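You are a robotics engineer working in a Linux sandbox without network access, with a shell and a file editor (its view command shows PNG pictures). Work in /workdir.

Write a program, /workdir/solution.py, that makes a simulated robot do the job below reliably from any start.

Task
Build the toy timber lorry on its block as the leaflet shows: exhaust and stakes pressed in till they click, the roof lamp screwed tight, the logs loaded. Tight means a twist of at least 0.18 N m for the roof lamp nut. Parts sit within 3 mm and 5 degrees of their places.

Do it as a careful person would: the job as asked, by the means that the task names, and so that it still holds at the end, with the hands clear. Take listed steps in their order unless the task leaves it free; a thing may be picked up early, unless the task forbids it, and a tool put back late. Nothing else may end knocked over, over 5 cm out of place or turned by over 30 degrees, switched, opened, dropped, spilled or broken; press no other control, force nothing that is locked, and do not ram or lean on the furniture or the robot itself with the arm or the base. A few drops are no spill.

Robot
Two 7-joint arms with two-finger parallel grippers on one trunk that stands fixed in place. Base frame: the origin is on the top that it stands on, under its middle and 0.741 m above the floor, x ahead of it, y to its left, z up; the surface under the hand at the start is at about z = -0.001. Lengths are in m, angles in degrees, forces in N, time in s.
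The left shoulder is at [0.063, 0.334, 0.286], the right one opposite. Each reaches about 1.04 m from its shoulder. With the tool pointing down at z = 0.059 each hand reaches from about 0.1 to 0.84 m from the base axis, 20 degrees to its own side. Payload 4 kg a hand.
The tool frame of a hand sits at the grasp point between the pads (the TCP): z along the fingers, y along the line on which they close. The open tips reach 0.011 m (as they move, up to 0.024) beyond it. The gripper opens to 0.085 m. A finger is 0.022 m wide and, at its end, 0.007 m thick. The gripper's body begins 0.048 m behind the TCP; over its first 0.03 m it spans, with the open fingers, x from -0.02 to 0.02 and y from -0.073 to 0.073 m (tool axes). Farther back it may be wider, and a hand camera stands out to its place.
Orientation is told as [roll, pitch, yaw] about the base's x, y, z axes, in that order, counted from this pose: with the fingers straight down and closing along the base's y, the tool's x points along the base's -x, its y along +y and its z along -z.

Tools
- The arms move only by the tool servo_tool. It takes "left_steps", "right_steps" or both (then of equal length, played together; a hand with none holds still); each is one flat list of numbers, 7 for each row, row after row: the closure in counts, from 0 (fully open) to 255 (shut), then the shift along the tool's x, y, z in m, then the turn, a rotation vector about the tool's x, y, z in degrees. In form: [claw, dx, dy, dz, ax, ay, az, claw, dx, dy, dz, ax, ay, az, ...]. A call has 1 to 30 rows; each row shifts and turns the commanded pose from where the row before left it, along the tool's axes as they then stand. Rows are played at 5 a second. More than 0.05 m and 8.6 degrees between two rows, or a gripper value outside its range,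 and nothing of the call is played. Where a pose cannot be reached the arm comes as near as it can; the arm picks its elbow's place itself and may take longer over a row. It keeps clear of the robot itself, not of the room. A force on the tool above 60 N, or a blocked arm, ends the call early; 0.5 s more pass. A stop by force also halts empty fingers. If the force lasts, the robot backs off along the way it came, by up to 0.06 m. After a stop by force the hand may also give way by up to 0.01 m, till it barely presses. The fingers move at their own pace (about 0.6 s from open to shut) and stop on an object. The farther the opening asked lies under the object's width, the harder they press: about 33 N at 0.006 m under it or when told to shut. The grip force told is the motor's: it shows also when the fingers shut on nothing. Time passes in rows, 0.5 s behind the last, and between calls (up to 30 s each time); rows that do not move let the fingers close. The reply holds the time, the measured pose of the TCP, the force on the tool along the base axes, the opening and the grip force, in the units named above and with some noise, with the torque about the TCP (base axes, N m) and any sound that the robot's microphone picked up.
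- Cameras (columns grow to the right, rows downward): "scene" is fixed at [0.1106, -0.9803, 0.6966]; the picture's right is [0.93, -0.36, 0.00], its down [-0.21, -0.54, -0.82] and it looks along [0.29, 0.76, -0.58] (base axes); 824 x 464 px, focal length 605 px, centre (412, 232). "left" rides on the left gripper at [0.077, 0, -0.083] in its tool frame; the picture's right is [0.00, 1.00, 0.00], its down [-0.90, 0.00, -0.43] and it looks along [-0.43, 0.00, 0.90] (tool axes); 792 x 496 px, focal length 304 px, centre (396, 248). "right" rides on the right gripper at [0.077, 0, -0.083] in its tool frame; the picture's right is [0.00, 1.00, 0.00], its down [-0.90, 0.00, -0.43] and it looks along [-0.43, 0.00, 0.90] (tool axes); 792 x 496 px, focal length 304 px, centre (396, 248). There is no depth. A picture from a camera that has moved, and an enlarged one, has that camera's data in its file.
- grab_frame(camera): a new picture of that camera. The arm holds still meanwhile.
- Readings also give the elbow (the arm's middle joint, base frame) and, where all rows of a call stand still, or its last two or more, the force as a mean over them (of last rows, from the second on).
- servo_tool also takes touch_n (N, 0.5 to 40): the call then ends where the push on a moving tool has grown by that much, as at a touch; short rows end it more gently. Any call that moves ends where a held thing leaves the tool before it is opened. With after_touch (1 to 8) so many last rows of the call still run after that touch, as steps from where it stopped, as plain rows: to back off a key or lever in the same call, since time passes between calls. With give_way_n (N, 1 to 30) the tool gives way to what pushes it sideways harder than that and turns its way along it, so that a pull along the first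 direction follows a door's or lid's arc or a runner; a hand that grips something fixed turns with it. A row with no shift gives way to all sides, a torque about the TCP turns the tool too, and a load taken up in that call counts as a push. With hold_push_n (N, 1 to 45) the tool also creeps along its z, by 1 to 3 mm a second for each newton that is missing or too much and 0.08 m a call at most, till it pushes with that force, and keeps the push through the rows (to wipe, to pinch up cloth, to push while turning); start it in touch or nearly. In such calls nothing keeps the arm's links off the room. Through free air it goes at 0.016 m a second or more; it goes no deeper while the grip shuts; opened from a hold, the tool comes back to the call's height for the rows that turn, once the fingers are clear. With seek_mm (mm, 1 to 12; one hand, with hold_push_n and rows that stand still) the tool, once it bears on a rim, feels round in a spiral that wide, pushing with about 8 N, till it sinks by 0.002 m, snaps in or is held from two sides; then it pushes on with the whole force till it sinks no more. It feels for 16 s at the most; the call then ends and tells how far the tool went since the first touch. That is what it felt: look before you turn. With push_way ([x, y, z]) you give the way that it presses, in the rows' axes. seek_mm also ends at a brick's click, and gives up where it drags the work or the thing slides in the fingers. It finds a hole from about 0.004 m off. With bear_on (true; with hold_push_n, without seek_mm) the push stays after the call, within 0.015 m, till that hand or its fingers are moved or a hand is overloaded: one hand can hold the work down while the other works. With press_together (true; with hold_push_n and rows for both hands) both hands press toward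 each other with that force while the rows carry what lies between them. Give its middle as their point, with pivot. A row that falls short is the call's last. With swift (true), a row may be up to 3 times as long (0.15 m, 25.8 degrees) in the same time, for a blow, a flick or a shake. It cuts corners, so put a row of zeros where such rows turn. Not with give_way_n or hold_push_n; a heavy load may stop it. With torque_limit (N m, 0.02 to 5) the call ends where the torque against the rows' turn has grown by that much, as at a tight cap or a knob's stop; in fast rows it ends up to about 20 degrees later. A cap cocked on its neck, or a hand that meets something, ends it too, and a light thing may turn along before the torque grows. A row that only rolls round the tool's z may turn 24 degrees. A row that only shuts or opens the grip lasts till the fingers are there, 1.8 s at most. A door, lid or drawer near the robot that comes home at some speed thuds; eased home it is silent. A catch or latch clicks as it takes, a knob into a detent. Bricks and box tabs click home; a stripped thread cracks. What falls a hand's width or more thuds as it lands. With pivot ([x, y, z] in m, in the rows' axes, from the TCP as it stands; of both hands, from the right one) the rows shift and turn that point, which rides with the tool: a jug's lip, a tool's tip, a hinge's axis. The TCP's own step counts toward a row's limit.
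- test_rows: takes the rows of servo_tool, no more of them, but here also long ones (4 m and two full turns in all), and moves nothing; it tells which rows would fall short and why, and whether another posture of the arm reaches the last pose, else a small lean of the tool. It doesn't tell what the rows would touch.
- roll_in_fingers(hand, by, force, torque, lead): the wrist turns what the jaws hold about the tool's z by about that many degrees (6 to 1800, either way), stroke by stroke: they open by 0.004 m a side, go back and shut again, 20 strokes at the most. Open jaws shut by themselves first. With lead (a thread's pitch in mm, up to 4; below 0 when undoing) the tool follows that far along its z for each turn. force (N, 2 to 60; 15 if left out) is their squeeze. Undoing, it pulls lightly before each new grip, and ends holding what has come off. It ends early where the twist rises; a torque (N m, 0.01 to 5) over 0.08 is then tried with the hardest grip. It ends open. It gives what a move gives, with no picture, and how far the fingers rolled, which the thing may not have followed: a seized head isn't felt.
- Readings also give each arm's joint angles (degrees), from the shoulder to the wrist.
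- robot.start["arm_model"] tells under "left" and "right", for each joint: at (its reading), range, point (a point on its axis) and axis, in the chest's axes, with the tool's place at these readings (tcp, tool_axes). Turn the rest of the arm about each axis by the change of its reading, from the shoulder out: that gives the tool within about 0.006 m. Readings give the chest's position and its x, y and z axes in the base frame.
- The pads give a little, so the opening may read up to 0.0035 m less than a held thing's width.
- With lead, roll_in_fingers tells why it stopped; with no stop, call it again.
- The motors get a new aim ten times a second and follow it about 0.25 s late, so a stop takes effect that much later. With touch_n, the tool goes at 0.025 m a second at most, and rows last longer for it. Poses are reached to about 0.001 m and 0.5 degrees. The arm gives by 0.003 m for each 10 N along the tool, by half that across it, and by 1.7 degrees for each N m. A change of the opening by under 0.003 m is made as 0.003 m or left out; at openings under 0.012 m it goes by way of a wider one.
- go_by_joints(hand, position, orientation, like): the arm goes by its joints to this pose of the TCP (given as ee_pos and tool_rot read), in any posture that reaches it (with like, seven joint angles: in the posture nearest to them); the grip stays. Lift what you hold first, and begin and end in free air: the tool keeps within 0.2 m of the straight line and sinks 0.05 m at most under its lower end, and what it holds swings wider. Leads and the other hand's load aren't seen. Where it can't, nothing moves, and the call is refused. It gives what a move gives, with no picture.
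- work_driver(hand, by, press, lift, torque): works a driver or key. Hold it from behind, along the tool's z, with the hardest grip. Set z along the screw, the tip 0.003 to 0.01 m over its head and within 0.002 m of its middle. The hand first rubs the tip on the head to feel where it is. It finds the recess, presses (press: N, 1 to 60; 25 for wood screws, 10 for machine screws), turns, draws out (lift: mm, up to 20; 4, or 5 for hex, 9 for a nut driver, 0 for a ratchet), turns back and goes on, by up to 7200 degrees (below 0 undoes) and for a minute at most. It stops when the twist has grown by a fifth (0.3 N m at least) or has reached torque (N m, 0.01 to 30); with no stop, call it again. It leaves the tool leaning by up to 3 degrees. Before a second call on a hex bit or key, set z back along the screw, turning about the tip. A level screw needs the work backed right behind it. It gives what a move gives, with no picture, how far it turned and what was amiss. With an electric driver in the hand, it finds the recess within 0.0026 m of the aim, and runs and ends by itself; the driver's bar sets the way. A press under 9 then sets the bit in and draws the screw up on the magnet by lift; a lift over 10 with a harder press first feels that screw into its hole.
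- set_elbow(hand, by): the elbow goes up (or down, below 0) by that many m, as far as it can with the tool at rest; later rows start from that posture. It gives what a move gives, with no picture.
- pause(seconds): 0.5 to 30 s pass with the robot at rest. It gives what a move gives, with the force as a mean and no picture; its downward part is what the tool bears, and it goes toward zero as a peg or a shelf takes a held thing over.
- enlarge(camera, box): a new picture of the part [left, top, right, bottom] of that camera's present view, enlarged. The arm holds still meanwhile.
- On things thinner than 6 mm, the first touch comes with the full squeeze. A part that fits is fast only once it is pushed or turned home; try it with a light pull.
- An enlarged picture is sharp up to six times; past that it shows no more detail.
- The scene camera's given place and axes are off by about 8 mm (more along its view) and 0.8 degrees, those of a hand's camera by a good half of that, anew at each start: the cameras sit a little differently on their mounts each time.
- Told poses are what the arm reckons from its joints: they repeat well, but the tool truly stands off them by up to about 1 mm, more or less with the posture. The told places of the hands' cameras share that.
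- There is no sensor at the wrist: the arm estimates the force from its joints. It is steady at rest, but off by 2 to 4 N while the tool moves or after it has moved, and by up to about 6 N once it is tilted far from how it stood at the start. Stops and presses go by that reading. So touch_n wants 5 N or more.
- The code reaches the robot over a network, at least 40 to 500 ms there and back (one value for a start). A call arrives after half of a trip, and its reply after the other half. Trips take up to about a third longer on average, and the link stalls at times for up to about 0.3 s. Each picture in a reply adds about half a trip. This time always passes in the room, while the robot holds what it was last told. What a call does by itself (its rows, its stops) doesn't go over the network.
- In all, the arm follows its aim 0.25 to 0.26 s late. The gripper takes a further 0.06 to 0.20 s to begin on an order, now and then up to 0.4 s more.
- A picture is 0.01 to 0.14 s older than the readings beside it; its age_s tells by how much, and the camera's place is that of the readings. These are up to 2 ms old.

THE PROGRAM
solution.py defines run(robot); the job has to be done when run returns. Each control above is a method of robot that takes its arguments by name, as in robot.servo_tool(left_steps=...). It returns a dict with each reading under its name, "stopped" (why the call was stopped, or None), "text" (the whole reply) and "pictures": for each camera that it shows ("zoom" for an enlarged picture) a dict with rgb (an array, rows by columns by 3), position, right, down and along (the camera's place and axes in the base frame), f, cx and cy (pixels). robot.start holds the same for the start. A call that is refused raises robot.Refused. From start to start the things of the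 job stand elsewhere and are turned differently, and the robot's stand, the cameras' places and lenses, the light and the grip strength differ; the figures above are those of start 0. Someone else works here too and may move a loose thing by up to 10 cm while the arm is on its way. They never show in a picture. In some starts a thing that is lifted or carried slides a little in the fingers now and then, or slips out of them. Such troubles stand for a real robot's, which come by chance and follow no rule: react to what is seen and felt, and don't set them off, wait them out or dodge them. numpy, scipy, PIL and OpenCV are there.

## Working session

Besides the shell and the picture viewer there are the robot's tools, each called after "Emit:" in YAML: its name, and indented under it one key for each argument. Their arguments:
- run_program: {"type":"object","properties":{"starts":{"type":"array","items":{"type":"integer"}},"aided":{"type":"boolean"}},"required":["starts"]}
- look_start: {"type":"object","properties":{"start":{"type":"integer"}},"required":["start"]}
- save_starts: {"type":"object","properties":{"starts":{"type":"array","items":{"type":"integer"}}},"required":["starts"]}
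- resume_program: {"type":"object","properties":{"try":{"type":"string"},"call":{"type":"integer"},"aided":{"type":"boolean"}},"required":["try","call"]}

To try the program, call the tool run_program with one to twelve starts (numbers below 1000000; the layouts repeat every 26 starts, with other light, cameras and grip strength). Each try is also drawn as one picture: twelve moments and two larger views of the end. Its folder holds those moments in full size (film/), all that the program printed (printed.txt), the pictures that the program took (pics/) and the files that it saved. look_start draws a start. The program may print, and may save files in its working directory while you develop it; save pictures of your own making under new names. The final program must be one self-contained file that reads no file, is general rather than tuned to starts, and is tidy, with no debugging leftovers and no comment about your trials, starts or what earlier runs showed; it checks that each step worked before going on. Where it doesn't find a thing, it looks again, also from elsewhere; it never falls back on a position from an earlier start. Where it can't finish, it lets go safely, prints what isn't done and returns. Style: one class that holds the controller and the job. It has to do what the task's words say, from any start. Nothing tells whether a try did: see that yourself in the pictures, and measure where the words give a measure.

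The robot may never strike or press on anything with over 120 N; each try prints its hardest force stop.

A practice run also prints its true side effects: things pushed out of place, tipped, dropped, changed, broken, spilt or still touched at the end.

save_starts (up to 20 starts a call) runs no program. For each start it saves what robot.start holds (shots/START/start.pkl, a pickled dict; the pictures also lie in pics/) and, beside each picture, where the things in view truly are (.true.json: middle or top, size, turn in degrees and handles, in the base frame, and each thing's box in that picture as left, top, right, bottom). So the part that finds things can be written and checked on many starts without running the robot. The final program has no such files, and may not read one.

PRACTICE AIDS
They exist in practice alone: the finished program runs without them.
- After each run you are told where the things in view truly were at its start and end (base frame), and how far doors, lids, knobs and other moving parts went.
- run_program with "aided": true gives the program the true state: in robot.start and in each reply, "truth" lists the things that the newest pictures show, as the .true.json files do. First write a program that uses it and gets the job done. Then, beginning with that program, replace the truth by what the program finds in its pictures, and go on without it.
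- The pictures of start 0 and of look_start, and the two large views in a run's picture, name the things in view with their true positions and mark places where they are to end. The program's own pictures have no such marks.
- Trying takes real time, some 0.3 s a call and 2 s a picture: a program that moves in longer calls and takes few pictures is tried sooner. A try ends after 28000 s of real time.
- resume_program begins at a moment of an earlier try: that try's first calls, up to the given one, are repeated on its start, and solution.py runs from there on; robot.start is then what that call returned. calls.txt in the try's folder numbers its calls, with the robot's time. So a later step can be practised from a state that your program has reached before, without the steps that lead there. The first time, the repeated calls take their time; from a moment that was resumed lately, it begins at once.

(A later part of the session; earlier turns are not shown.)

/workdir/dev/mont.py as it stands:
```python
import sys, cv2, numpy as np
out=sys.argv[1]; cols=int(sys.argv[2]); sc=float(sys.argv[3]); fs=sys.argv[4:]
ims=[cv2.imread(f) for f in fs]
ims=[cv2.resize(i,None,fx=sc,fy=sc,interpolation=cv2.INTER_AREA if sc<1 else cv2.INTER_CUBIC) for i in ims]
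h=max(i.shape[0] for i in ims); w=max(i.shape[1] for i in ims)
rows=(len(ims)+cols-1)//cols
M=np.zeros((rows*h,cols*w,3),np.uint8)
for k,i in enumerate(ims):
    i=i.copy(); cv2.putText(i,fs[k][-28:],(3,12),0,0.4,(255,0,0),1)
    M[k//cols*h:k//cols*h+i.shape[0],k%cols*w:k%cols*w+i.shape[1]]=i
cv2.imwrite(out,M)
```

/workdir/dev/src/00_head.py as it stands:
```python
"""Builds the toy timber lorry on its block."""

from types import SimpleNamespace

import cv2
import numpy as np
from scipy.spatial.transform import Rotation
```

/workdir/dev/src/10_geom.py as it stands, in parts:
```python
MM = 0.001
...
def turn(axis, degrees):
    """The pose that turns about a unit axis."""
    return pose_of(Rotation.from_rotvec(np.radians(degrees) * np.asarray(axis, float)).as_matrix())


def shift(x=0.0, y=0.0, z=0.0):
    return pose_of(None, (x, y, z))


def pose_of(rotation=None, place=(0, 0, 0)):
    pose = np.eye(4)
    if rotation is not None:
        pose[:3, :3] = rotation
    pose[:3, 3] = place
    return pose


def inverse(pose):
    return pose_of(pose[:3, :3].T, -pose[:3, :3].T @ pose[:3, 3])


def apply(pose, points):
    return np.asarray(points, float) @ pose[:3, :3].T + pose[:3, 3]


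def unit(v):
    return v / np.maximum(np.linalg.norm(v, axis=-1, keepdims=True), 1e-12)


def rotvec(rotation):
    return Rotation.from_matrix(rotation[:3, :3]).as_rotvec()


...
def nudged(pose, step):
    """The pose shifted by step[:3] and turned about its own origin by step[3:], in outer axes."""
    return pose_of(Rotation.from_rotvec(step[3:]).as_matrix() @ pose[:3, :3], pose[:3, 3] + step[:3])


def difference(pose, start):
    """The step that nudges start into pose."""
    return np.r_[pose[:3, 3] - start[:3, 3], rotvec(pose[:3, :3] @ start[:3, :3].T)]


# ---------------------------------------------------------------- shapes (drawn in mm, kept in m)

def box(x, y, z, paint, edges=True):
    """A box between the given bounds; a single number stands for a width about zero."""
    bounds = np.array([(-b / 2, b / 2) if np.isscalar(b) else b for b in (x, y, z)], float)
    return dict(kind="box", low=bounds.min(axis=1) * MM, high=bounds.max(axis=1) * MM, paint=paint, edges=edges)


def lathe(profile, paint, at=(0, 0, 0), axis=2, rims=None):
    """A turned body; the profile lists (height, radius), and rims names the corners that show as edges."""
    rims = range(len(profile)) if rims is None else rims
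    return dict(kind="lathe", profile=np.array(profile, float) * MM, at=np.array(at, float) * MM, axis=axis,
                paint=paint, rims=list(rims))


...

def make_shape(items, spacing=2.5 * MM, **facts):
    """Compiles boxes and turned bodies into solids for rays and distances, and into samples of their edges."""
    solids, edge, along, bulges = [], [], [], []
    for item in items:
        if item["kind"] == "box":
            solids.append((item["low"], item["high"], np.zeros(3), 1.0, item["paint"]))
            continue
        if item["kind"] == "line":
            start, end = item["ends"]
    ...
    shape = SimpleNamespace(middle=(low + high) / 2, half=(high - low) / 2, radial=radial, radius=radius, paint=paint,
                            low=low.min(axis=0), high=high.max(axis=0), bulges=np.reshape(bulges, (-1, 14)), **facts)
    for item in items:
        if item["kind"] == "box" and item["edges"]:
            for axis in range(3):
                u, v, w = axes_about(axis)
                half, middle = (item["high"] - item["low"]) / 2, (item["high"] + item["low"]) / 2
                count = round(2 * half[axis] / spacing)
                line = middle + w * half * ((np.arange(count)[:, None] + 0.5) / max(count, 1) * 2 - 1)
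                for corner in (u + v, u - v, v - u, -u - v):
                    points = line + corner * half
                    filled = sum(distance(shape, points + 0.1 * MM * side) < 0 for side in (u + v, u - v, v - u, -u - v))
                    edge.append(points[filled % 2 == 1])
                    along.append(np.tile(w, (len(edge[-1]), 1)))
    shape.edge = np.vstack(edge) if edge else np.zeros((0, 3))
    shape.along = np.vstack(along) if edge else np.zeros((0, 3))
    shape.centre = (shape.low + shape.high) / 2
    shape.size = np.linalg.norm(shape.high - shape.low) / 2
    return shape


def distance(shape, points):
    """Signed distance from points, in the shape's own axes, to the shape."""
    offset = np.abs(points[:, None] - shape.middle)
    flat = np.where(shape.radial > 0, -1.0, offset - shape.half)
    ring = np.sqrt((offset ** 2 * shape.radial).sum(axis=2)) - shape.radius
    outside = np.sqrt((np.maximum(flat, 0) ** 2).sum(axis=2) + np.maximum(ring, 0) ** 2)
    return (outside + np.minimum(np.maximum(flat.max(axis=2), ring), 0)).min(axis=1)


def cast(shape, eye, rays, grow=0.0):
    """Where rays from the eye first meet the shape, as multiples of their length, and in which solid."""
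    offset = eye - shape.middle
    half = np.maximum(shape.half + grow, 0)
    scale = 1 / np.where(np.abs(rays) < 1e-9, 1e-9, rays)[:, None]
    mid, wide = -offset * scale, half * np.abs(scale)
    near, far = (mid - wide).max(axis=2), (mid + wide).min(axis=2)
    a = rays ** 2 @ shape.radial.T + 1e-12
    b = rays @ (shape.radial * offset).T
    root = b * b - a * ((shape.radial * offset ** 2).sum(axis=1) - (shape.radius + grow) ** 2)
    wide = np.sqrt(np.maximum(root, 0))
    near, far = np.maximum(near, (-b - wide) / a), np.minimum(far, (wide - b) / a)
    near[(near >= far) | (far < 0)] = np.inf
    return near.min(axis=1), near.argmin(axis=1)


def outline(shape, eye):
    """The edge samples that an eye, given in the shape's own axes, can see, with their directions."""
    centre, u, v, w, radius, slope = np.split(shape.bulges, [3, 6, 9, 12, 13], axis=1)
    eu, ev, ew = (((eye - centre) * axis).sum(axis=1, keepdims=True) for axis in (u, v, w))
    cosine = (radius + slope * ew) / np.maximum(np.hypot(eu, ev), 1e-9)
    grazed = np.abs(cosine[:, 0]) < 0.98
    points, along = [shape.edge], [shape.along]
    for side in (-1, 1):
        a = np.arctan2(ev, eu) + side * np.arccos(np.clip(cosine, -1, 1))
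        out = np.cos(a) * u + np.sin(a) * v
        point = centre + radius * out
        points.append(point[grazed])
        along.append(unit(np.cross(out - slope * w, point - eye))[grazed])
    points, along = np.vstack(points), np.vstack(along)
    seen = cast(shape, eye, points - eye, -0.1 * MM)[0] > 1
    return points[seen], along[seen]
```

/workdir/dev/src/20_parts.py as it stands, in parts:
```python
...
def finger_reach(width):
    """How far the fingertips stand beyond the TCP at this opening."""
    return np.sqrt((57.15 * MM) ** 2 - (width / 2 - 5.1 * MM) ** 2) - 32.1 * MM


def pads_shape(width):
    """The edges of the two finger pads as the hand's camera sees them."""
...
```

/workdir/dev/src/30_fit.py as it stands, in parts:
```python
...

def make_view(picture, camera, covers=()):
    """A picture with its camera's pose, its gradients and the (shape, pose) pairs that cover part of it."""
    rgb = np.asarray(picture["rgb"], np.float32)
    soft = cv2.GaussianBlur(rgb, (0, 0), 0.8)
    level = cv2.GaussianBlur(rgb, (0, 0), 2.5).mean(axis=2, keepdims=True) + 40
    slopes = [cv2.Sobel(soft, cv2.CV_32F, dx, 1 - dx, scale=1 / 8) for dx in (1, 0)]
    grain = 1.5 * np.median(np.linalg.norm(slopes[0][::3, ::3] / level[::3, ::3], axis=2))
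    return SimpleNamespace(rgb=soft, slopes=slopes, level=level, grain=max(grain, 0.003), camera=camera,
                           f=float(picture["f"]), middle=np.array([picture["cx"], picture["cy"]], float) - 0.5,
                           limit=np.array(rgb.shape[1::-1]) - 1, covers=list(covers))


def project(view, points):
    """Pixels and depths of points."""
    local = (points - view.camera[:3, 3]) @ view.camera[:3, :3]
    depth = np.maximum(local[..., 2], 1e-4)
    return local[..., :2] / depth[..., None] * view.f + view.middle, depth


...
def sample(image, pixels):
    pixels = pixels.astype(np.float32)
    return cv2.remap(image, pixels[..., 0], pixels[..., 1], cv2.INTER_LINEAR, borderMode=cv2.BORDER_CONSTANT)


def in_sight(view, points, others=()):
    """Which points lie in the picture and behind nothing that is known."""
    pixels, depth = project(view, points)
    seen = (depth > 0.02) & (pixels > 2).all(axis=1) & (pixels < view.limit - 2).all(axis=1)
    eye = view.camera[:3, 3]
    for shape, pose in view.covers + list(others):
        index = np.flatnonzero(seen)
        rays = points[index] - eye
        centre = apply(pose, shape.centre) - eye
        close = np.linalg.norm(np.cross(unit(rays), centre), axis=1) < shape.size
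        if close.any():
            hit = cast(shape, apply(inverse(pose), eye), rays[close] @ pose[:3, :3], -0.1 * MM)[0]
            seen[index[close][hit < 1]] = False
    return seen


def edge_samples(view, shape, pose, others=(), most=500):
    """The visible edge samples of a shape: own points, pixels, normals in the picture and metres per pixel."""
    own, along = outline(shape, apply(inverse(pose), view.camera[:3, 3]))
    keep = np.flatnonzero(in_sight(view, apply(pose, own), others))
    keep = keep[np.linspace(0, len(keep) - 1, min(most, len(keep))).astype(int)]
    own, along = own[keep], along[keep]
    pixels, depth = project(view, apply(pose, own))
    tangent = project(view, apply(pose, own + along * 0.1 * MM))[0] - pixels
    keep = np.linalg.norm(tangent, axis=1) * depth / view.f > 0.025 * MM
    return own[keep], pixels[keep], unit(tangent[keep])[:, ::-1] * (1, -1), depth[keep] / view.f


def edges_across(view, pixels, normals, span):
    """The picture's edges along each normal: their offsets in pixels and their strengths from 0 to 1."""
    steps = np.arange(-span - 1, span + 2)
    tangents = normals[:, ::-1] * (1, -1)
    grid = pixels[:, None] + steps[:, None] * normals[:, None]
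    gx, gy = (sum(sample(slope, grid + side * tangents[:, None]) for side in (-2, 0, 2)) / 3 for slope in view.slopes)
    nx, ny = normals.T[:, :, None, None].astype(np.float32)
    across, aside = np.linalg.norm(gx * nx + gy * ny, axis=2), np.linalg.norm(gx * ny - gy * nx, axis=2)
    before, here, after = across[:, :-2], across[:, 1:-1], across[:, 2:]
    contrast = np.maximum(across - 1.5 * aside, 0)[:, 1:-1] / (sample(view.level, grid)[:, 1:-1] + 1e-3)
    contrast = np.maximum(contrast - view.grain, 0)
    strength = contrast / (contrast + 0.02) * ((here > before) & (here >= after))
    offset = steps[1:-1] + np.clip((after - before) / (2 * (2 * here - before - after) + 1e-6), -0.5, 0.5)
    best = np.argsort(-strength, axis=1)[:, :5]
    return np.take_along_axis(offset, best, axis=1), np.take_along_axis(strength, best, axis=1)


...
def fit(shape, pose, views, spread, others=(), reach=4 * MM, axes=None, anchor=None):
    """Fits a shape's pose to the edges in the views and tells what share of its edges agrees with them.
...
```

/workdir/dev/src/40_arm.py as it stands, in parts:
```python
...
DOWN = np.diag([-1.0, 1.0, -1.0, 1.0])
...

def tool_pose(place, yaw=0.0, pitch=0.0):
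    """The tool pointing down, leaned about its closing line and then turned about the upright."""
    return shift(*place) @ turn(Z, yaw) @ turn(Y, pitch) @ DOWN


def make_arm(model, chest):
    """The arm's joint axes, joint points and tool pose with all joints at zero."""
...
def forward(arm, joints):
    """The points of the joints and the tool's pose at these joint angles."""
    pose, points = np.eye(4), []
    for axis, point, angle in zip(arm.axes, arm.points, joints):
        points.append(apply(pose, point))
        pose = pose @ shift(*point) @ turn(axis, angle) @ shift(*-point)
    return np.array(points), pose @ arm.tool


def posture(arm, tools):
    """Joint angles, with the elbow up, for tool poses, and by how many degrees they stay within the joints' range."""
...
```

View /workdir/dev/m.png

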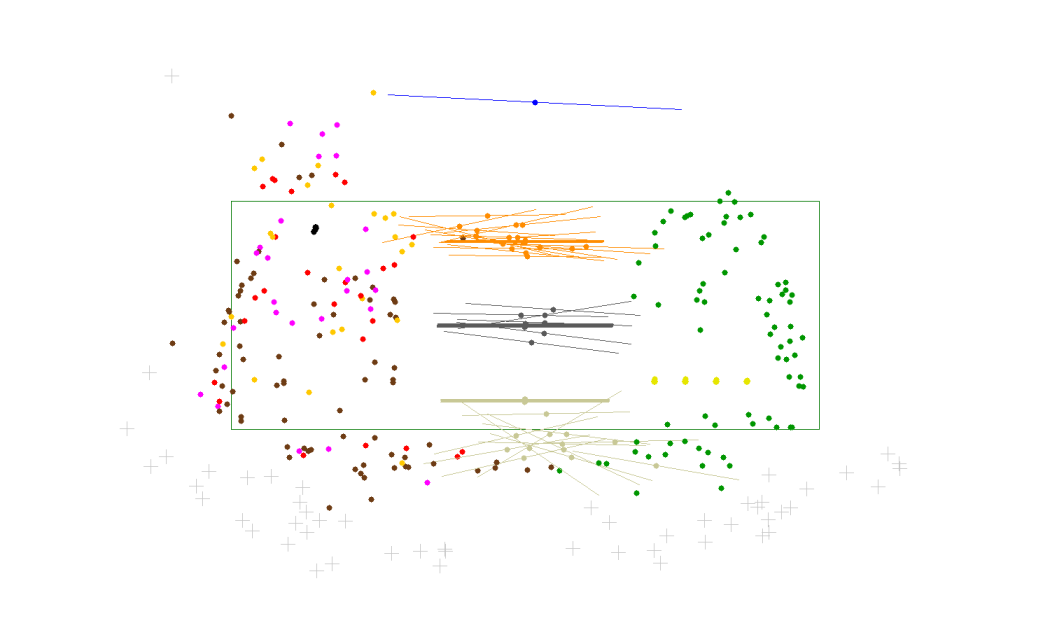

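```bash
cd /workdir; cat >> dev/src/20_parts.py <<'EOF'


def hand_boxes(width):
    """The gripper with its camera, as boxes in the tool's axes (mm), each with the spacing of its test points."""
    gap, tip = width / 2 / MM, finger_reach(width) / MM
    boxes = [((-20, 20), (-70, 70), (-100, tip - 66), 10), ((-38, 38), (-38, 38), (-150, -78), 16),
             ((38, 110), (-22, 22), (-130, -72), 12), ((-46, 75), (-46, 46), (-215, -150), 24)]
    for side in (-1, 1):
        boxes += [((-11, 11), (side * gap, side * (gap + 7)), (tip - 38, tip), 4),
                  ((-11, 11), (side * (gap + 7), side * (gap + 14)), (tip - 44, tip - 20), 8),
                  ((-20, 20), (side * (gap + 2), side * (gap + 32)), (tip - 66, tip - 40), 10)]
    return boxes


@lru_cache
def hand_model(millimetres):
    """The gripper at an opening: its shape, and test points on its skin with the radius that each stands for."""
    boxes = hand_boxes(millimetres * MM)
    points, radii = [], []
    for *bounds, spacing in boxes:
        radius = 0.3 * (spacing - 4)
        ticks = [np.linspace(min(b) + radius, max(b) - radius, round(np.ptp(b) / spacing) + 1) for b in bounds]
        skin = np.ones([len(t) for t in ticks], bool)
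        skin[1:-1, 1:-1, 1:-1] = False
        points.append(np.stack(np.meshgrid(*ticks, indexing="ij"), axis=-1)[skin])
        radii.append(np.full(skin.sum(), radius))
    return make_shape([box(*b[:3], "black", False) for b in boxes], points=np.vstack(points) * MM,
                      radii=np.concatenate(radii) * MM)


# ---------------------------------------------------------------- the surroundings (the board's origin is on its top)

BOARD_SIZE = np.array([0.835, 0.324])
BOARD_THICKNESS = 10 * MM
BOARD = make_shape([box(*BOARD_SIZE / MM, (-10, 0), "mat"), box((174.8, 327.2), (-105.2, -84.8), (0, 12), "black"),
                    box((-310, -290), (112, 132), (0, 12), "black")]
                   + [box((x - 2.5, x + 2.5), (-142, -50), (0, 4), "black") for x in (-364, -328, -286, -250, -208, -172)], 6 * MM)
TABLE = make_shape([box(4000, 4000, (-100, 0), "table", False)])
LEAFLET = make_shape([box(420, (0, 303), (-2, 0), "paper")], 6 * MM)
STAND = make_shape([lathe([(-20, 55), (70, 55), (70, 35), (900, 35)], "black", (-10, 0, 0), rims=[])]
                   + [lathe([(-20, 62), (12, 62), (12, 48), (340, 48)], "grey", (62, y, 0), rims=[]) for y in (-333, 333)], 1)
EOF
python - <<'EOF'
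import re
p='/workdir/dev/src/00_head.py';s=open(p).read().replace("from types","from functools import lru_cache\nfrom types");open(p,'w').write(s)
p='/workdir/dev/src/10_geom.py';s=open(p).read()
s=s.replace('''def outline(shape, eye):
    """The edge samples''','''def evenly(count, most):
    return np.linspace(0, count - 1, min(most, count)).astype(int)


def outline(shape, eye, most=2000):
    """The edge samples''')
s=s.replace('''    points, along = np.vstack(points), np.vstack(along)
    seen =''','''    points, along = np.vstack(points), np.vstack(along)
    points, along = points[evenly(len(points), most)], along[evenly(len(points), most)]
    seen =''')
s=s.replace('''def unit(v):''','''def raised(pose, by):
    return shift(z=by) @ pose


def unit(v):''')
s=s.replace('''

# ---------------------------------------------------------------- shapes''','''

def offset(pose, start):
    """How far apart two poses are: metres and degrees."""
    step = difference(pose, start)
    return np.linalg.norm(step[:3]), np.degrees(np.linalg.norm(step[3:]))


def grid(*ticks):
    """All combinations of the ticks, one to a row."""
    return np.stack(np.meshgrid(*ticks, indexing="ij"), axis=-1).reshape(-1, len(ticks))


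# ---------------------------------------------------------------- shapes''')
s=s.replace("offset = np.abs(points[:, None] - shape.middle)\n    flat = np.where(shape.radial > 0, -1.0, offset - shape.half)\n    ring = np.sqrt((offset ** 2","apart = np.abs(points[:, None] - shape.middle)\n    flat = np.where(shape.radial > 0, -1.0, apart - shape.half)\n    ring = np.sqrt((apart ** 2")
s=s.replace("    offset = eye - shape.middle\n","    apart = eye - shape.middle\n").replace("-offset * scale","-apart * scale").replace("(shape.radial * offset).T","(shape.radial * apart).T").replace("(shape.radial * offset ** 2)","(shape.radial * apart ** 2)")
s=s.replace("line = middle + w * half","row = middle + w * half").replace("points = line + corner","points = row + corner")
s=s.replace('''def cast(shape''','''def clearance(points, radii, bodies, far=0.03):
    """The least gap between balls and (shape, pose) bodies; gaps beyond far all count as far."""
    least = far
    for shape, pose in bodies:
        own = apply(inverse(pose), points)
        close = np.maximum(shape.low - own, own - shape.high).max(axis=1) - radii < least
        if close.any():
            least = min(least, (distance(shape, own[close]) - radii[close]).min())
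    return least


def cast(shape''')
open(p,'w').write(s)
p='/workdir/dev/src/30_fit.py';s=open(p).read()
s=s.replace('''    own, along = outline(shape, apply(inverse(pose), view.camera[:3, 3]))
    keep = np.flatnonzero(in_sight(view, apply(pose, own), others))
    keep = keep[np.linspace(0, len(keep) - 1, min(most, len(keep))).astype(int)]
''','''    own, along = outline(shape, apply(inverse(pose), view.camera[:3, 3]), 4 * most)
    keep = np.flatnonzero(in_sight(view, apply(pose, own), others))
    keep = keep[evenly(len(keep), most)]
''')
s=s.replace("covers=list(covers))","covers=list(covers), gaps=None)")
s=s.replace("    offset = steps[1:-1] +","    places = steps[1:-1] +").replace("np.take_along_axis(offset, best","np.take_along_axis(places, best")
s+='''

def edge_gaps(view):
    """For each of eight directions of the normal, every pixel's distance to the nearest edge of that direction."""
    if view.gaps is None:
        gx, gy = view.slopes
        xx, xy, yy = (cv2.GaussianBlur((a * b).sum(axis=2), (0, 0), 0.7) for a, b in ((gx, gx), (gx, gy), (gy, gy)))
        way = np.arctan2(2 * xy, xx - yy) / 2
        contrast = np.sqrt(np.hypot(xx - yy, 2 * xy)) / view.level * 1e4
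        least = (view.grain + 0.006) * 1e4
        edges = cv2.Canny((contrast * np.cos(way)).astype(np.int16), (contrast * np.sin(way)).astype(np.int16),
                          least, 2 * least, L2gradient=True) > 0
        aligned = [edges & (np.abs(np.cos(way - k * np.pi / 8)) > 0.94) for k in range(8)]
        view.gaps = np.stack([cv2.distanceTransform(np.uint8(~a), cv2.DIST_L2, 3).clip(0, 60) for a in aligned])
        view.gaps = np.uint8(view.gaps * 4)
    return view.gaps


def match(shape, pose, shifts, views, slack, others=(), most=80):
    """For each shift of the pose, the share of the shape's edges that lie within the slack of an edge in the views."""
    total, count = np.zeros(len(shifts)), 0
    for view in views:
        own, _, normals, scale = edge_samples(view, shape, pose, others, most)
        way = np.round(np.arctan2(normals[:, 1], normals[:, 0]) * 8 / np.pi).astype(int) % 8
        pixels = np.clip(np.round(project(view, apply(pose, own) + shifts[:, None])[0]), 0, view.limit).astype(int)
        gaps = edge_gaps(view)[way, pixels[..., 1], pixels[..., 0]] * (scale / 4)
        total, count = total + np.maximum(1 - (gaps / (slack + scale)) ** 2, 0).sum(axis=1), count + len(own)
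    return total / max(count, most / 4)
'''
s=s.replace("level = cv2.GaussianBlur(rgb, (0, 0), 2.5).mean(axis=2, keepdims=True) + 40","level = cv2.GaussianBlur(rgb, (0, 0), 2.5).mean(axis=2) + 40")
s=s.replace("np.linalg.norm(slopes[0][::3, ::3] / level[::3, ::3], axis=2))","np.linalg.norm(slopes[0][::3, ::3], axis=2) / level[::3, ::3])")
open(p,'w').write(s)
p='/workdir/dev/src/40_arm.py';s=open(p).read()
s=s.replace('''def tool_pose(place, yaw=0.0, pitch=0.0):
    """The tool pointing down, leaned about its closing line and then turned about the upright."""
    return shift(*place) @ turn(Z, yaw) @ turn(Y, pitch) @ DOWN''','''def tool_pose(place, yaw=0.0, pitch=0.0, roll=0.0):
    """The tool's pose from its place and the angles that the robot tells."""
    return pose_of(Rotation.from_euler("xyz", (roll, pitch, yaw), degrees=True).as_matrix(), place) @ DOWN''')
open(p,'w').write(s)
EOF
cat > dev/src/50_board.py <<'EOF'


# ---------------------------------------------------------------- finding things in pictures

def locate_board(views):
    """The rough pose of the green board, whichever way round, and how well the views bear it out."""
    cell = 0.01
    ground = grid(np.arange(-0.2, 1.2, cell), np.arange(-0.9, 0.9, cell), [0.01])
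    green, seen = np.zeros((2, len(ground)), np.float32)
    for view in views:
        visible = in_sight(view, ground)
        red, own, blue = sample(view.rgb, project(view, ground[visible])[0][None])[0].T + 5
        green[visible] += (own > 1.05 * red) & (own > 0.9 * blue)
        seen[visible] += 1
    evidence = ((2 * green - seen) / np.maximum(seen, 1)).reshape(140, -1)
    around = grid(*[np.arange(-50, 51) * cell] * 2, [0])
    best = (-np.inf, None)
    for yaw in range(-180, 0, 3):
        beyond = (np.abs(apply(turn(Z, -yaw), around)[:, :2]) - BOARD_SIZE / 2).max(axis=1)
        kernel = np.select([beyond < -0.05, beyond < 0, beyond < 0.05], [0.3, 1, -0.7]).reshape(101, 101)
        scores = cv2.filter2D(evidence, -1, kernel / kernel[kernel > 0].sum(), borderType=cv2.BORDER_CONSTANT).ravel()
        if scores.max() > best[0]:
            best = (scores.max(), shift(*ground[scores.argmax()]) @ turn(Z, yaw))
    return best[::-1]
EOF
cat > dev/src/60_base.py <<'EOF'


# ---------------------------------------------------------------- the controller

HANDS = {"left": 1, "right": -1}
OPEN = 0.0853
PICTURE = np.array([792, 496])
SIGHT = np.array([-np.sin(np.radians(9)), 0, np.cos(np.radians(9))])


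class Trouble(Exception):
    """A step went wrong; the job may try it again."""


class LorryBuilder:
    def __init__(self, robot):
        self.robot, self.reading = robot, robot.start
        self.arms = {hand: make_arm(robot.start["arm_model"][hand], robot.start["chest position"]) for hand in HANDS}
        self.claws = dict.fromkeys(HANDS, 0)
        self.told_mounts = {hand: inverse(self.tool(hand)) @ camera_of(robot.start["pictures"][hand]) for hand in HANDS}
        self.mounts = dict(self.told_mounts)
        self.lenses = {hand: robot.start["pictures"][hand]["f"] for hand in HANDS}
        self.parked = set()
        self.fixtures = [(STAND, np.eye(4)), (TABLE, shift(z=0.28))]
        self.things, self.held = [], None
        self.board = None

    # ------------------------------------------------------------ readings and moves

    def command(self, name, **arguments):
        reply = getattr(self.robot, name)(**arguments)
        if "left_ee_pos" in reply:
            self.reading = reply
        self.log_call(name, arguments, reply)  #DBG
        return reply

    def tool(self, hand):
        roll, pitch, yaw = self.reading[hand + "_tool_rot"]
        return tool_pose(self.reading[hand + "_ee_pos"], yaw, pitch, roll)

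    def width(self, hand):
        return self.reading[hand + "_width"]

    def joints(self, hand):
        return np.array(self.reading[hand + "_joint angles"], float)

    def set_fingers(self, hand, width):
        self.claws[hand] = int(np.clip(round(255 * (1 - width / OPEN)), 0, 255))
        self.command("servo_tool", **{hand + "_steps": [self.claws[hand]] + [0] * 6})

    def follow(self, hand, poses, stride=0.035, swing=7.5, **options):
        """Moves the tool straight from pose to pose, in rows no longer than the stride, and tells why it stopped."""
        at, rows = self.tool(hand), []
        for pose in poses:
            metres, degrees = offset(pose, at)
            count = int(max(metres / stride, degrees / swing)) + 1
            step = difference(pose, at) / count
            for _ in range(count):
                at, row = nudged(at, step), inverse(at) @ nudged(at, step)
                rows.append([self.claws[hand], *row[:3, 3], *np.degrees(rotvec(row))])
        for first in range(0, len(rows), 30):
            reply = self.command("servo_tool", **{hand + "_steps": np.ravel(rows[first:first + 30]).tolist()}, **options)
            if reply["stopped"]:
                return reply["stopped"]
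        return None

    def arrived(self, hand, goal, metres=4 * MM, degrees=2.0):
        return all(np.less(offset(self.tool(hand), goal), (metres, degrees)))

    def go_by_joints(self, hand, goal):
        angles = Rotation.from_matrix((goal @ DOWN)[:3, :3]).as_euler("xyz", degrees=True)
        try:
            self.command("go_by_joints", hand=hand, position=goal[:3, 3].tolist(), orientation=angles.tolist(),
                         like=posture(self.arms[hand], goal)[0].tolist())
        except self.robot.Refused:
            self.log("go_by_joints refused")  #DBG
            pass

    def bodies(self, *without):
        """Everything known that stands about, as (shape, pose) pairs."""
        return self.fixtures + [(thing.shape, thing.pose) for thing in self.things
                                if thing is not self.held and all(thing is not other for other in without)]

    def room_for(self, hand, tool, width, bodies, load=None, far=0.03):
        """The least gap that the hand, its forearm and a load, given in the tool's axes, leave to the bodies."""
        model = hand_model(round(width / MM))
        elbow, wrist = elbow_and_wrist(self.arms[hand], tool)
        links = np.r_[np.linspace(apply(tool, -0.24 * Z), wrist, 3), np.linspace(wrist, elbow, 7)[1:5]]
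        own = model.points if load is None else np.r_[model.points, load]
        radii = np.r_[model.radii, np.zeros(len(own) - len(model.radii)), np.full(len(links), 0.05)]
        return clearance(np.r_[apply(tool, own), links], radii, bodies, far)

    def route(self, hand, goal):
        """Poses that lead over everything in the way to above the goal, or None."""
        arm, start = self.arms[hand], self.tool(hand)
        first, last = posture(arm, [start, goal])[0]
        first[6] += 360 * round((self.joints(hand)[6] - first[6]) / 360)
        count = int(max(np.abs(last - first).max() / 6.5, offset(goal, start)[0] / 0.03)) + 2
        poses = [start] + [forward(arm, joints) for joints in np.linspace(first, last, count)[1:-1]] + [goal]
        heights = np.linspace(start[2, 3], goal[2, 3], count)
        load = None if self.held is None else apply(self.held.in_hand, self.held.shape.skin)
        bodies = self.bodies()

        def room(i):
            return self.room_for(hand, raised(poses[i], heights[i] - poses[i][2, 3]), self.width(hand), bodies, load)

        for i in range(1, count - 1):
            while room(i) < 0.02 and heights[i] < 0.55:
                heights[i] += 0.015
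        if heights.max() >= 0.55:
            return None
        heights = np.maximum(heights, np.maximum(np.r_[heights[1:], 0], np.r_[0, heights[:-1]]))
        heights = np.minimum(np.maximum.accumulate(heights), np.maximum.accumulate(heights[::-1])[::-1])
        return [raised(pose, height - pose[2, 3]) for pose, height in zip(poses, heights)]

    def travel(self, hand, goal):
        """Takes the hand to a pose in free air, with the other hand out of the way."""
        self.park(next(other for other in HANDS if other != hand))
        self.parked.discard(hand)
        self.fly(hand, goal)

    def fly(self, hand, goal):
        path = self.route(hand, goal)
        if path:
            self.follow(hand, path)
        self.check_hold(hand)
        if not path or not self.arrived(hand, path[-1], 10 * MM, 4):
            self.log("fly by joints", path is None, offset(self.tool(hand), goal))  #DBG
            self.follow(hand, [raised(self.tool(hand), max(0.33 - self.tool(hand)[2, 3], 0))])
            path = [raised(goal, max(0.33 - goal[2, 3], 0))]
            self.go_by_joints(hand, path[-1])
            if not self.arrived(hand, path[-1], 10 * MM, 4):
                raise Trouble("the arm does not get there")
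        if not self.arrived(hand, goal):
            self.follow(hand, [goal], 0.02)
        self.check_hold(hand)
        if not self.arrived(hand, goal, 6 * MM, 3):
            raise Trouble("the arm does not get there")

    def check_hold(self, hand):
        pass

    def park(self, hand):
        if hand not in self.parked:
            self.fly(hand, tool_pose((0.3, 0.6 * HANDS[hand], 0.36), 180 + 45 * HANDS[hand]))
            self.parked.add(hand)

    # ------------------------------------------------------------ pictures

    def enlarge(self, hand, left, top, wide):
        wide = min(wide, PICTURE[0])
        size = PICTURE * wide / PICTURE[0]
        corner = np.clip((left, top), 0, PICTURE - size)
        return self.command("enlarge", camera=hand, box=np.r_[corner, corner + size].tolist())["pictures"]["zoom"]

    def photograph(self, hand, points=None):
        """A view from the hand's camera, enlarged so far that it just shows the points."""
        if points is None:
            picture = self.enlarge(hand, 172, 0, 448)
        else:
            lens = SimpleNamespace(camera=self.tool(hand) @ self.mounts[hand], f=self.lenses[hand], middle=PICTURE / 2)
            pixels = np.clip(project(lens, points)[0], 0, PICTURE)
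            size = PICTURE * max((np.ptp(pixels, axis=0) / PICTURE).max(), 1 / 6)
            picture = self.enlarge(hand, *(pixels.min(axis=0) + pixels.max(axis=0) - size) / 2, size[0])
        tool = camera_of(picture) @ inverse(self.told_mounts[hand])
        view = make_view(picture, tool @ self.mounts[hand], [(hand_model(round(self.width(hand) / MM)), tool)])
        view.tool = tool
        self.log_view(hand, picture, view)  #DBG
        return view

    def settle(self):
        self.command("pause", seconds=0.6)

    def calibrate(self, hand):
        """Finds how the camera truly sits on the hand from the look of the finger pads."""
        self.set_fingers(hand, 0.079)
        self.settle()
        picture = self.enlarge(hand, 216, 215, 360)
        self.log_pads(hand, picture)  #DBG
        self.told_mounts[hand] = inverse(self.tool(hand)) @ camera_of(picture)
        pads, view = pads_shape(self.width(hand)), make_view(picture, self.told_mounts[hand])
        shifts = grid(*[np.arange(-18, 19, 1.5) * MM] * 3)
        scores = match(pads, np.eye(4), shifts, [view], 1.2 * MM)
        fits = [fit(pads, shift(*shifts[i]), [view], [0.01] * 3 + [0.6] * 3, reach=2 * MM) for i in np.argsort(-scores)[:3]]
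        pose, agreement = max(fits, key=lambda found: found[1])
        self.log("pads", hand, difference(pose, np.eye(4)) * ([1e3] * 3 + [57.3] * 3), agreement, scores.max())  #DBG
        self.mounts[hand] = inverse(pose) @ self.told_mounts[hand]

    def viewpoint(self, target, span, way=-Z, hands=HANDS):
        """A hand and a tool pose whose camera sees the target from the span, as nearly along the way as can be."""
        angles = grid((-25, 0, 25), (-35, -20, -5, 9, 25, 40), range(0, 360, 15))
        tools = np.tile(np.eye(4), (len(angles), 1, 1))
        tools[:, :3, :3] = Rotation.from_euler("xyz", angles, degrees=True).as_matrix() @ DOWN[:3, :3]
        sights = tools[:, :3, :3] @ SIGHT
        tools[:, :3, 3] = target - span * sights - tools[:, :3, :3] @ self.mounts["left"][:3, 3]
        options = []
        for hand in hands:
            joints, margin = posture(self.arms[hand], tools)
            cost = (np.degrees(np.arccos(np.clip(sights @ way, -1, 1))) / 12 + np.abs(joints - self.joints(hand)).max(axis=1) / 90
                    + strain(joints, margin) + 0.5 * (hand in self.parked))
            options += [(cost[i], hand, i) for i in np.flatnonzero(margin > 6)]
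        bodies = self.bodies()
        for _, hand, i in sorted(options):
            eye = target - span * sights[i]
            if self.room_for(hand, tools[i], self.width(hand), bodies) > 0.02 and not any(
                    cast(shape, apply(inverse(pose), eye), (target - eye)[None] @ pose[:3, :3])[0][0] < 1 - 0.05 / span
                    for shape, pose in bodies if shape is not TABLE):
                return hand, tools[i]
        raise Trouble("no place to look from")

    def look_at(self, target, span, points=None, **wishes):
        hand, tool = self.viewpoint(target, span, **wishes)
        self.travel(hand, tool)
        self.settle()
        return self.photograph(hand, points)

    # ------------------------------------------------------------ the survey

    def wake(self):
        """Lifts both hands above everything and sets up their cameras."""
        for hand in HANDS:
            self.follow(hand, [raised(self.tool(hand), max(0.36 - self.tool(hand)[2, 3], 0))])
        for hand in sorted(HANDS, key=lambda h: -HANDS[h] * self.tool(h)[1, 3]):
            self.park(hand)
            self.calibrate(hand)

    def survey(self):
        """Views of the whole board and the table around it, from high up."""
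        first = [make_view(picture, camera_of(picture)) for name, picture in self.robot.start["pictures"].items()]
        for view, name in zip(first, self.robot.start["pictures"]):
            if name in HANDS:
                view.covers = [(hand_model(85), view.camera @ inverse(self.told_mounts[name]))]
        views, aims = [], []
        for _ in range(12):
            self.board, score = locate_board(first + views + views)
            self.log("board", self.board[:3, 3], np.degrees(rotvec(self.board)), score)  #DBG
            spots = [spot for spot in apply(self.board, grid((-0.32, 0, 0.32), (-0.13, 0.13), [0]))
                     if all(np.linalg.norm(spot - aim) > 0.07 for aim in aims)]
            if not spots:
                break
            aims.append(min(spots, key=lambda spot: np.linalg.norm(spot - (aims[-1] if aims else Y))))
            views.append(self.look_at(aims[-1], 0.47))
        return views
EOF
python - <<'EOF'
p='/workdir/dev/src/40_arm.py';s=open(p).read()
s=s.replace('''    """The points of the joints and the tool's pose at these joint angles."""
    pose, points = np.eye(4), []
    for axis, point, angle in zip(arm.axes, arm.points, joints):
        points.append(apply(pose, point))
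        pose = pose @ shift(*point) @ turn(axis, angle) @ shift(*-point)
    return np.array(points), pose @ arm.tool
''','''    """The tool's pose at these joint angles."""
    pose = np.eye(4)
    for axis, point, angle in zip(arm.axes, arm.points, joints):
        pose = pose @ shift(*point) @ turn(axis, angle) @ shift(*-point)
    return pose @ arm.tool


def elbow_and_wrist(arm, tool):
    """Where the raised elbow and the wrist are for a tool pose."""
    shoulder = np.r_[arm.points[0, :2], arm.points[1, 2]]
    upper, fore = np.diff(arm.points[[1, 3, 5], 2])
    wrist = apply(tool, Z * (arm.points[5, 2] - arm.tool[2, 3]))
    way, apart = unit(wrist - shoulder), np.linalg.norm(wrist - shoulder)
    along = (apart ** 2 + upper ** 2 - fore ** 2) / (2 * apart)
    return shoulder + way * along + unit(Z - way * way[2]) * np.sqrt(max(upper ** 2 - along ** 2, 0)), wrist
''')
s+='''

def strain(joints, margin):
    """A cost for postures near the joints' ends or folded up over the shoulder."""
    return np.maximum(25 - margin, 0) / 12 + np.maximum(-5 - joints[..., 1], 0) / 20
'''
open(p,'w').write(s)
p='/workdir/dev/src/30_fit.py';s=open(p).read()
s=s.replace('''def make_view(''','''def camera_of(picture):
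    return pose_of(Rotation.from_matrix(np.c_[picture["right"], picture["down"], picture["along"]]).as_matrix(),
                   picture["position"])


def make_view(''')
open(p,'w').write(s)
p='/workdir/dev/src/10_geom.py';s=open(p).read()
s=s.replace("    shape.centre = (","    shape.skin = corners(shape.low, shape.high)\n    shape.centre = (")
s=s.replace('''def make_shape(''','''def corners(low, high):
    return grid(*zip(low, high))


def make_shape(''')
open(p,'w').write(s)
EOF
cat > dev/src/90_dev.py <<'EOF'

import pickle,time
np.set_printoptions(precision=3,suppress=True,linewidth=200)
class Dev(LorryBuilder):
    def __init__(s,robot):
        s.logf=open('log.txt','w');s.nview=0;s.ncall=0;s.truth={};s.t0=time.time()
        super().__init__(robot);s.note_truth(robot.start)
    def log(s,*a): print('[%d %.0fs c%.0f]'%(s.ncall,s.reading['clock'],time.process_time()),*a,file=s.logf,flush=True)
    def note_truth(s,r):
        for t in r.get('truth') or []:
            s.truth[(t['name'],tuple(t['centre']))]=t
        if r.get('truth'): s.lasttruth=r['truth']
    def log_call(s,name,args,reply):
        s.ncall+=1;s.note_truth(reply)
        extra=reply['text'].split('clock')[0].strip()
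        if name not in('enlarge','grab_frame') and (reply.get('stopped') or len(extra)>60): s.log('  >',name,'|',reply.get('stopped'),'|',extra[:400])
    def save(s,name,picture,**k):
        cv2.imwrite(name+'.png',picture['rgb'][:,:,::-1])
        pickle.dump(dict(pic={a:b for a,b in picture.items() if a!='rgb'},read={a:b for a,b in s.reading.items() if a not in('pictures','text','arm_model')},truth=getattr(s,'lasttruth',None),**k),open(name+'.pkl','wb'))
    def log_view(s,hand,picture,view):
        view.n=s.nview;s.save('v%03d'%s.nview,picture,camera=view.camera,tool=view.tool,hand=hand,width=s.width(hand));s.nview+=1
    def log_pads(s,hand,picture): s.save('pads_%s%d'%(hand,s.ncall),picture,hand=hand)
EOF
cat > dev/src/rec.py <<'EOF'

def run(robot):
    b=Dev(robot);b.wake();views=b.survey()
    for h in HANDS: b.log(h,b.joints(h))
    pickle.dump(list(b.truth.values()),open('truth.pkl','wb'))
    b.park('left');b.park('right')
    for k,(w,yaw) in enumerate([(.085,90),(.03,90),(.012,180),(.012,90)]):
        b.set_fingers('left',w);b.fly('left',tool_pose((.35,.2,.34),yaw))
        T=tool_pose((0,0,0),-90,60);cam=T@b.mounts['right']
        T[:3,3]=np.array([.35,-.2,.44])-cam[:3,3]
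        if k==0:
            b.log(posture(b.arms['right'],T));b.go_by_joints('right',T)
        b.settle();b.photograph('right',apply(b.tool('left'),corners([-.06,-.08,-.25],[.12,.08,.03])))
EOF
cat > dev/build.sh <<'EOF'
#!/bin/bash
# build.sh main  -> dev build with that main; build.sh final -> stripped
cd /workdir/dev/src
if [ "$1" = final ]; then cat [0-8]*.py | grep -v '#DBG$' > ../../solution.py; cat final.py >> ../../solution.py
else cat [0-9]*.py $1.py > ../../solution.py; fi
cd ../..; python -c "exec(open('solution.py').read())" && wc -l solution.py
EOF
chmod +x dev/build.sh; dev/build.sh rec
```

```text
857 solution.py
```

Emit:
run_program:
  starts: [7]
  aided: true

```text
start 7: the program crashed; ended at 24 s after 11 calls; force stops 0; side effects: none; picture: runs/008_start7/film.png
truly, at the start (base frame, m): building block middle [0.539, -0.094, 0.023], turned 166.0 degrees; lorry underframe middle [0.517, 0.011, 0.053], turned -10.0 degrees; lorry wheel set middle [0.163, -0.23, 0.022], turned -32.0 degrees; lorry wheel set middle [0.139, 0.061, 0.027], turned 10.0 degrees; lorry wheel set middle [0.072, -0.173, 0.022], turned -37.0 degrees; lorry deck middle [0.461, -0.295, 0.01], turned 3.0 degrees; lorry bonnet middle [0.253, -0.004, 0.018], turned -112.0 degrees; lorry cab middle [0.168, -0.047, 0.031], turned 99.0 degrees; toy log middle [0.731, -0.386, 0.002], turned -144.0 degrees; toy log middle [0.865, -0.129, 0.012], turned -51.0 degrees; toy log middle [0.753, -0.12, 0.012], turned 78.0 degrees; yellow log stake middle [0.663, -0.219, 0.031], turned -10.0 degrees; yellow log stake middle [0.707, -0.227, 0.031], turned -10.0 degrees; yellow log stake middle [0.75, -0.235, 0.031], turned -10.0 degrees; yellow log stake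 middle [0.793, -0.243, 0.031], turned -10.0 degrees; exhaust stack middle [0.225, 0.082, 0.044], turned -10.0 degrees
truly, at the end (base frame, m): building block middle [0.539, -0.094, 0.023], turned 166.0 degrees; lorry underframe middle [0.517, 0.011, 0.053], turned -10.0 degrees; lorry wheel set middle [0.163, -0.23, 0.022], turned -32.0 degrees; lorry wheel set middle [0.139, 0.061, 0.027], turned 10.0 degrees; lorry wheel set middle [0.072, -0.173, 0.022], turned -37.0 degrees; lorry deck middle [0.461, -0.295, 0.01], turned 3.0 degrees; lorry bonnet middle [0.253, -0.004, 0.018], turned -112.0 degrees; lorry cab middle [0.168, -0.047, 0.031], turned 99.0 degrees; toy log middle [0.731, -0.386, 0.002], turned -144.0 degrees; toy log middle [0.865, -0.129, 0.012], turned -51.0 degrees; toy log middle [0.753, -0.12, 0.012], turned 78.0 degrees; roof lamp nut middle [0.103, -0.034, 0.016], turned 77.0 degrees; yellow log stake middle [0.663, -0.219, 0.031], turned -10.0 degrees; yellow log stake middle [0.707, -0.227, 0.031], turned -10.0 degrees; yellow log stake middle [0.75, -0.235, 0.031], turned -10.0 degrees; yellow log stake middle [0.793, -0.243, 0.031], turned -10.0 degrees
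Traceback (most recent call last):
  File "solution.py", line 847, in run
    b=Dev(robot);b.wake();views=b.survey()
                                ~~~~~~~~^^
  File "solution.py", line 814, in survey
    self.board, score = locate_board(first + views + views)
                        ~~~~~~~~~~~~^^^^^^^^^^^^^^^^^^^^^^^
  File "solution.py", line 567, in locate_board
    red, own, blue = sample(view.rgb, project(view, ground[visible])[0][None])[0].T + 5
                     ~~~~~~^^^^^^^^^^^^^^^^^^^^^^^^^^^^^^^^^^^^^^^^^^^^^^^^^^^
  File "solution.py", line 361, in sample
    return cv2.remap(image, pixels[..., 0], pixels[..., 1], cv2.INTER_LINEAR, borderMode=cv2.BORDER_CONSTANT)
           ~~~~~~~~~^^^^^^^^^^^^^^^^^^^^^^^^^^^^^^^^^^^^^^^^^^^^^^^^^^^^^^^^^^^^^^^^^^^^^^^^^^^^^^^^^^^^^^^^^
cv2.error: OpenCV(4.12.0) /io/opencv/modules/imgproc/src/imgwarp.cpp:1703: error: (-215:Assertion failed) !_map1.empty() in function 'remap'
```

```bash
cd /workdir; cat runs/008_start7/log.txt; python - <<'EOF'
p='/workdir/dev/src/30_fit.py';s=open(p).read()
s=s.replace('''def in_sight(''','''def colours_at(view, points):
    column, row = np.clip(np.round(project(view, points)[0]), 0, view.limit).astype(int).T
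    return view.rgb[row, column].swapaxes(0, -2)


def in_sight(''')
open(p,'w').write(s)
p='/workdir/dev/src/50_board.py';s=open(p).read()
s=s.replace("sample(view.rgb, project(view, ground[visible])[0][None])[0].T + 5","colours_at(view, ground[visible]).T + 5")
open(p,'w').write(s)
EOF
dev/build.sh rec
```

```text
[6 11s c1] pads right [ 5.056  2.565 -3.406  0.016 -0.109 -0.049] 0.9129055548153463 0.8073152563381203
[11 24s c1] pads left [  3.956   3.427 -10.909   0.37    0.005   0.142] 0.935469598211634 0.7715201105401104
862 solution.py
```

Emit:
run_program:
  starts: [7]
  aided: true

```text
start 7: the program ran to its end; ended at 119 s after 53 calls; force stops 0; side effects: none; picture: runs/009_start7/film.png
truly, at the start (base frame, m): building block middle [0.539, -0.094, 0.023], turned 166.0 degrees; lorry underframe middle [0.517, 0.011, 0.053], turned -10.0 degrees; lorry wheel set middle [0.163, -0.23, 0.022], turned -32.0 degrees; lorry wheel set middle [0.139, 0.061, 0.027], turned 10.0 degrees; lorry wheel set middle [0.072, -0.173, 0.022], turned -37.0 degrees; lorry deck middle [0.461, -0.295, 0.01], turned 3.0 degrees; lorry bonnet middle [0.253, -0.004, 0.018], turned -112.0 degrees; lorry cab middle [0.168, -0.047, 0.031], turned 99.0 degrees; toy log middle [0.731, -0.386, 0.002], turned -144.0 degrees; toy log middle [0.865, -0.129, 0.012], turned -51.0 degrees; toy log middle [0.753, -0.12, 0.012], turned 78.0 degrees; yellow log stake middle [0.663, -0.219, 0.031], turned -10.0 degrees; yellow log stake middle [0.707, -0.227, 0.031], turned -10.0 degrees; yellow log stake middle [0.75, -0.235, 0.031], turned -10.0 degrees; yellow log stake middle [0.793, -0.243, 0.031], turned -10.0 degrees; exhaust stack middle [0.225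, 0.082, 0.044], turned -10.0 degrees
truly, at the end (base frame, m): building block middle [0.539, -0.094, 0.023], turned 166.0 degrees; lorry underframe middle [0.517, 0.011, 0.053], turned -10.0 degrees; lorry wheel set middle [0.163, -0.23, 0.022], turned -32.0 degrees; lorry wheel set middle [0.139, 0.061, 0.027], turned 10.0 degrees; lorry wheel set middle [0.072, -0.173, 0.022], turned -37.0 degrees; lorry deck middle [0.461, -0.295, 0.01], turned 3.0 degrees; lorry bonnet middle [0.253, -0.004, 0.018], turned -112.0 degrees; lorry cab middle [0.168, -0.047, 0.031], turned 99.0 degrees; toy log middle [0.731, -0.386, 0.002], turned -144.0 degrees; toy log middle [0.865, -0.129, 0.012], turned -51.0 degrees; toy log middle [0.753, -0.12, 0.012], turned 78.0 degrees; roof lamp nut middle [0.103, -0.034, 0.016], turned 77.0 degrees; yellow log stake middle [0.663, -0.219, 0.031], turned -10.0 degrees; yellow log stake middle [0.707, -0.227, 0.031], turned -10.0 degrees; yellow log stake middle [0.75, -0.235, 0.031], turned -10.0 degrees; yellow log stake middle [0.793, -0.243, 0.031], turned -10.0 degrees
```

```bash
cd /workdir; R=runs/009_start7; cat $R/log.txt; ls $R | tr '\n' ' '; python dev/mont.py dev/m.png 4 0.5 $R/v*.png
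```

```text
[6 11s c1] pads right [ 4.925  2.584 -3.292  0.053 -0.154 -0.059] 0.9052364708584903 0.8260827199518342
[11 24s c1] pads left [  3.789   3.018 -10.912   0.39    0.047   0.203] 0.928648136895217 0.8341919041371302
[11 24s c1] board [ 0.49 -0.11  0.01] [  0.   0. -12.] 0.2872402
[15 34s c1] board [ 0.49 -0.11  0.01] [  0.   0. -12.] 0.2872402
[21 53s c2] board [ 0.49 -0.11  0.01] [  0.   0. -12.] 0.2872402
[26 68s c2] board [ 0.49 -0.11  0.01] [  0.   0. -12.] 0.2872402
[29 73s c2] board [ 0.49 -0.11  0.01] [  0.   0. -12.] 0.2872402
[32 78s c2] board [ 0.49 -0.11  0.01] [  0.   0. -12.] 0.2872402
[35 82s c3] board [ 0.49 -0.11  0.01] [  0.   0. -12.] 0.2872402
[35 82s c3] left [-16.2   6.9  37.4  90.4  -4.3  84.    8.7]
[35 82s c3] right [13.8 15.1 15.1 83.6 -4.7 56.8  1.7]
[38 95s c3] (array([-19.982,   9.989,  -0.   , 120.906, -54.913,  84.053, 134.417]), np.float64(20.094266647049608))
calls.txt film film.png log.txt pads_left11.pkl pads_left11.png pads_right6.pkl pads_right6.png pics printed.txt solution.py truth.pkl v000.pkl v000.png v001.pkl v001.png v002.pkl v002.png v003.pkl v003.png v004.pkl v004.png v005.pkl v005.png v006.pkl v006.png v007.pkl v007.png v008.pkl v008.png v009.pkl v009.png 
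```

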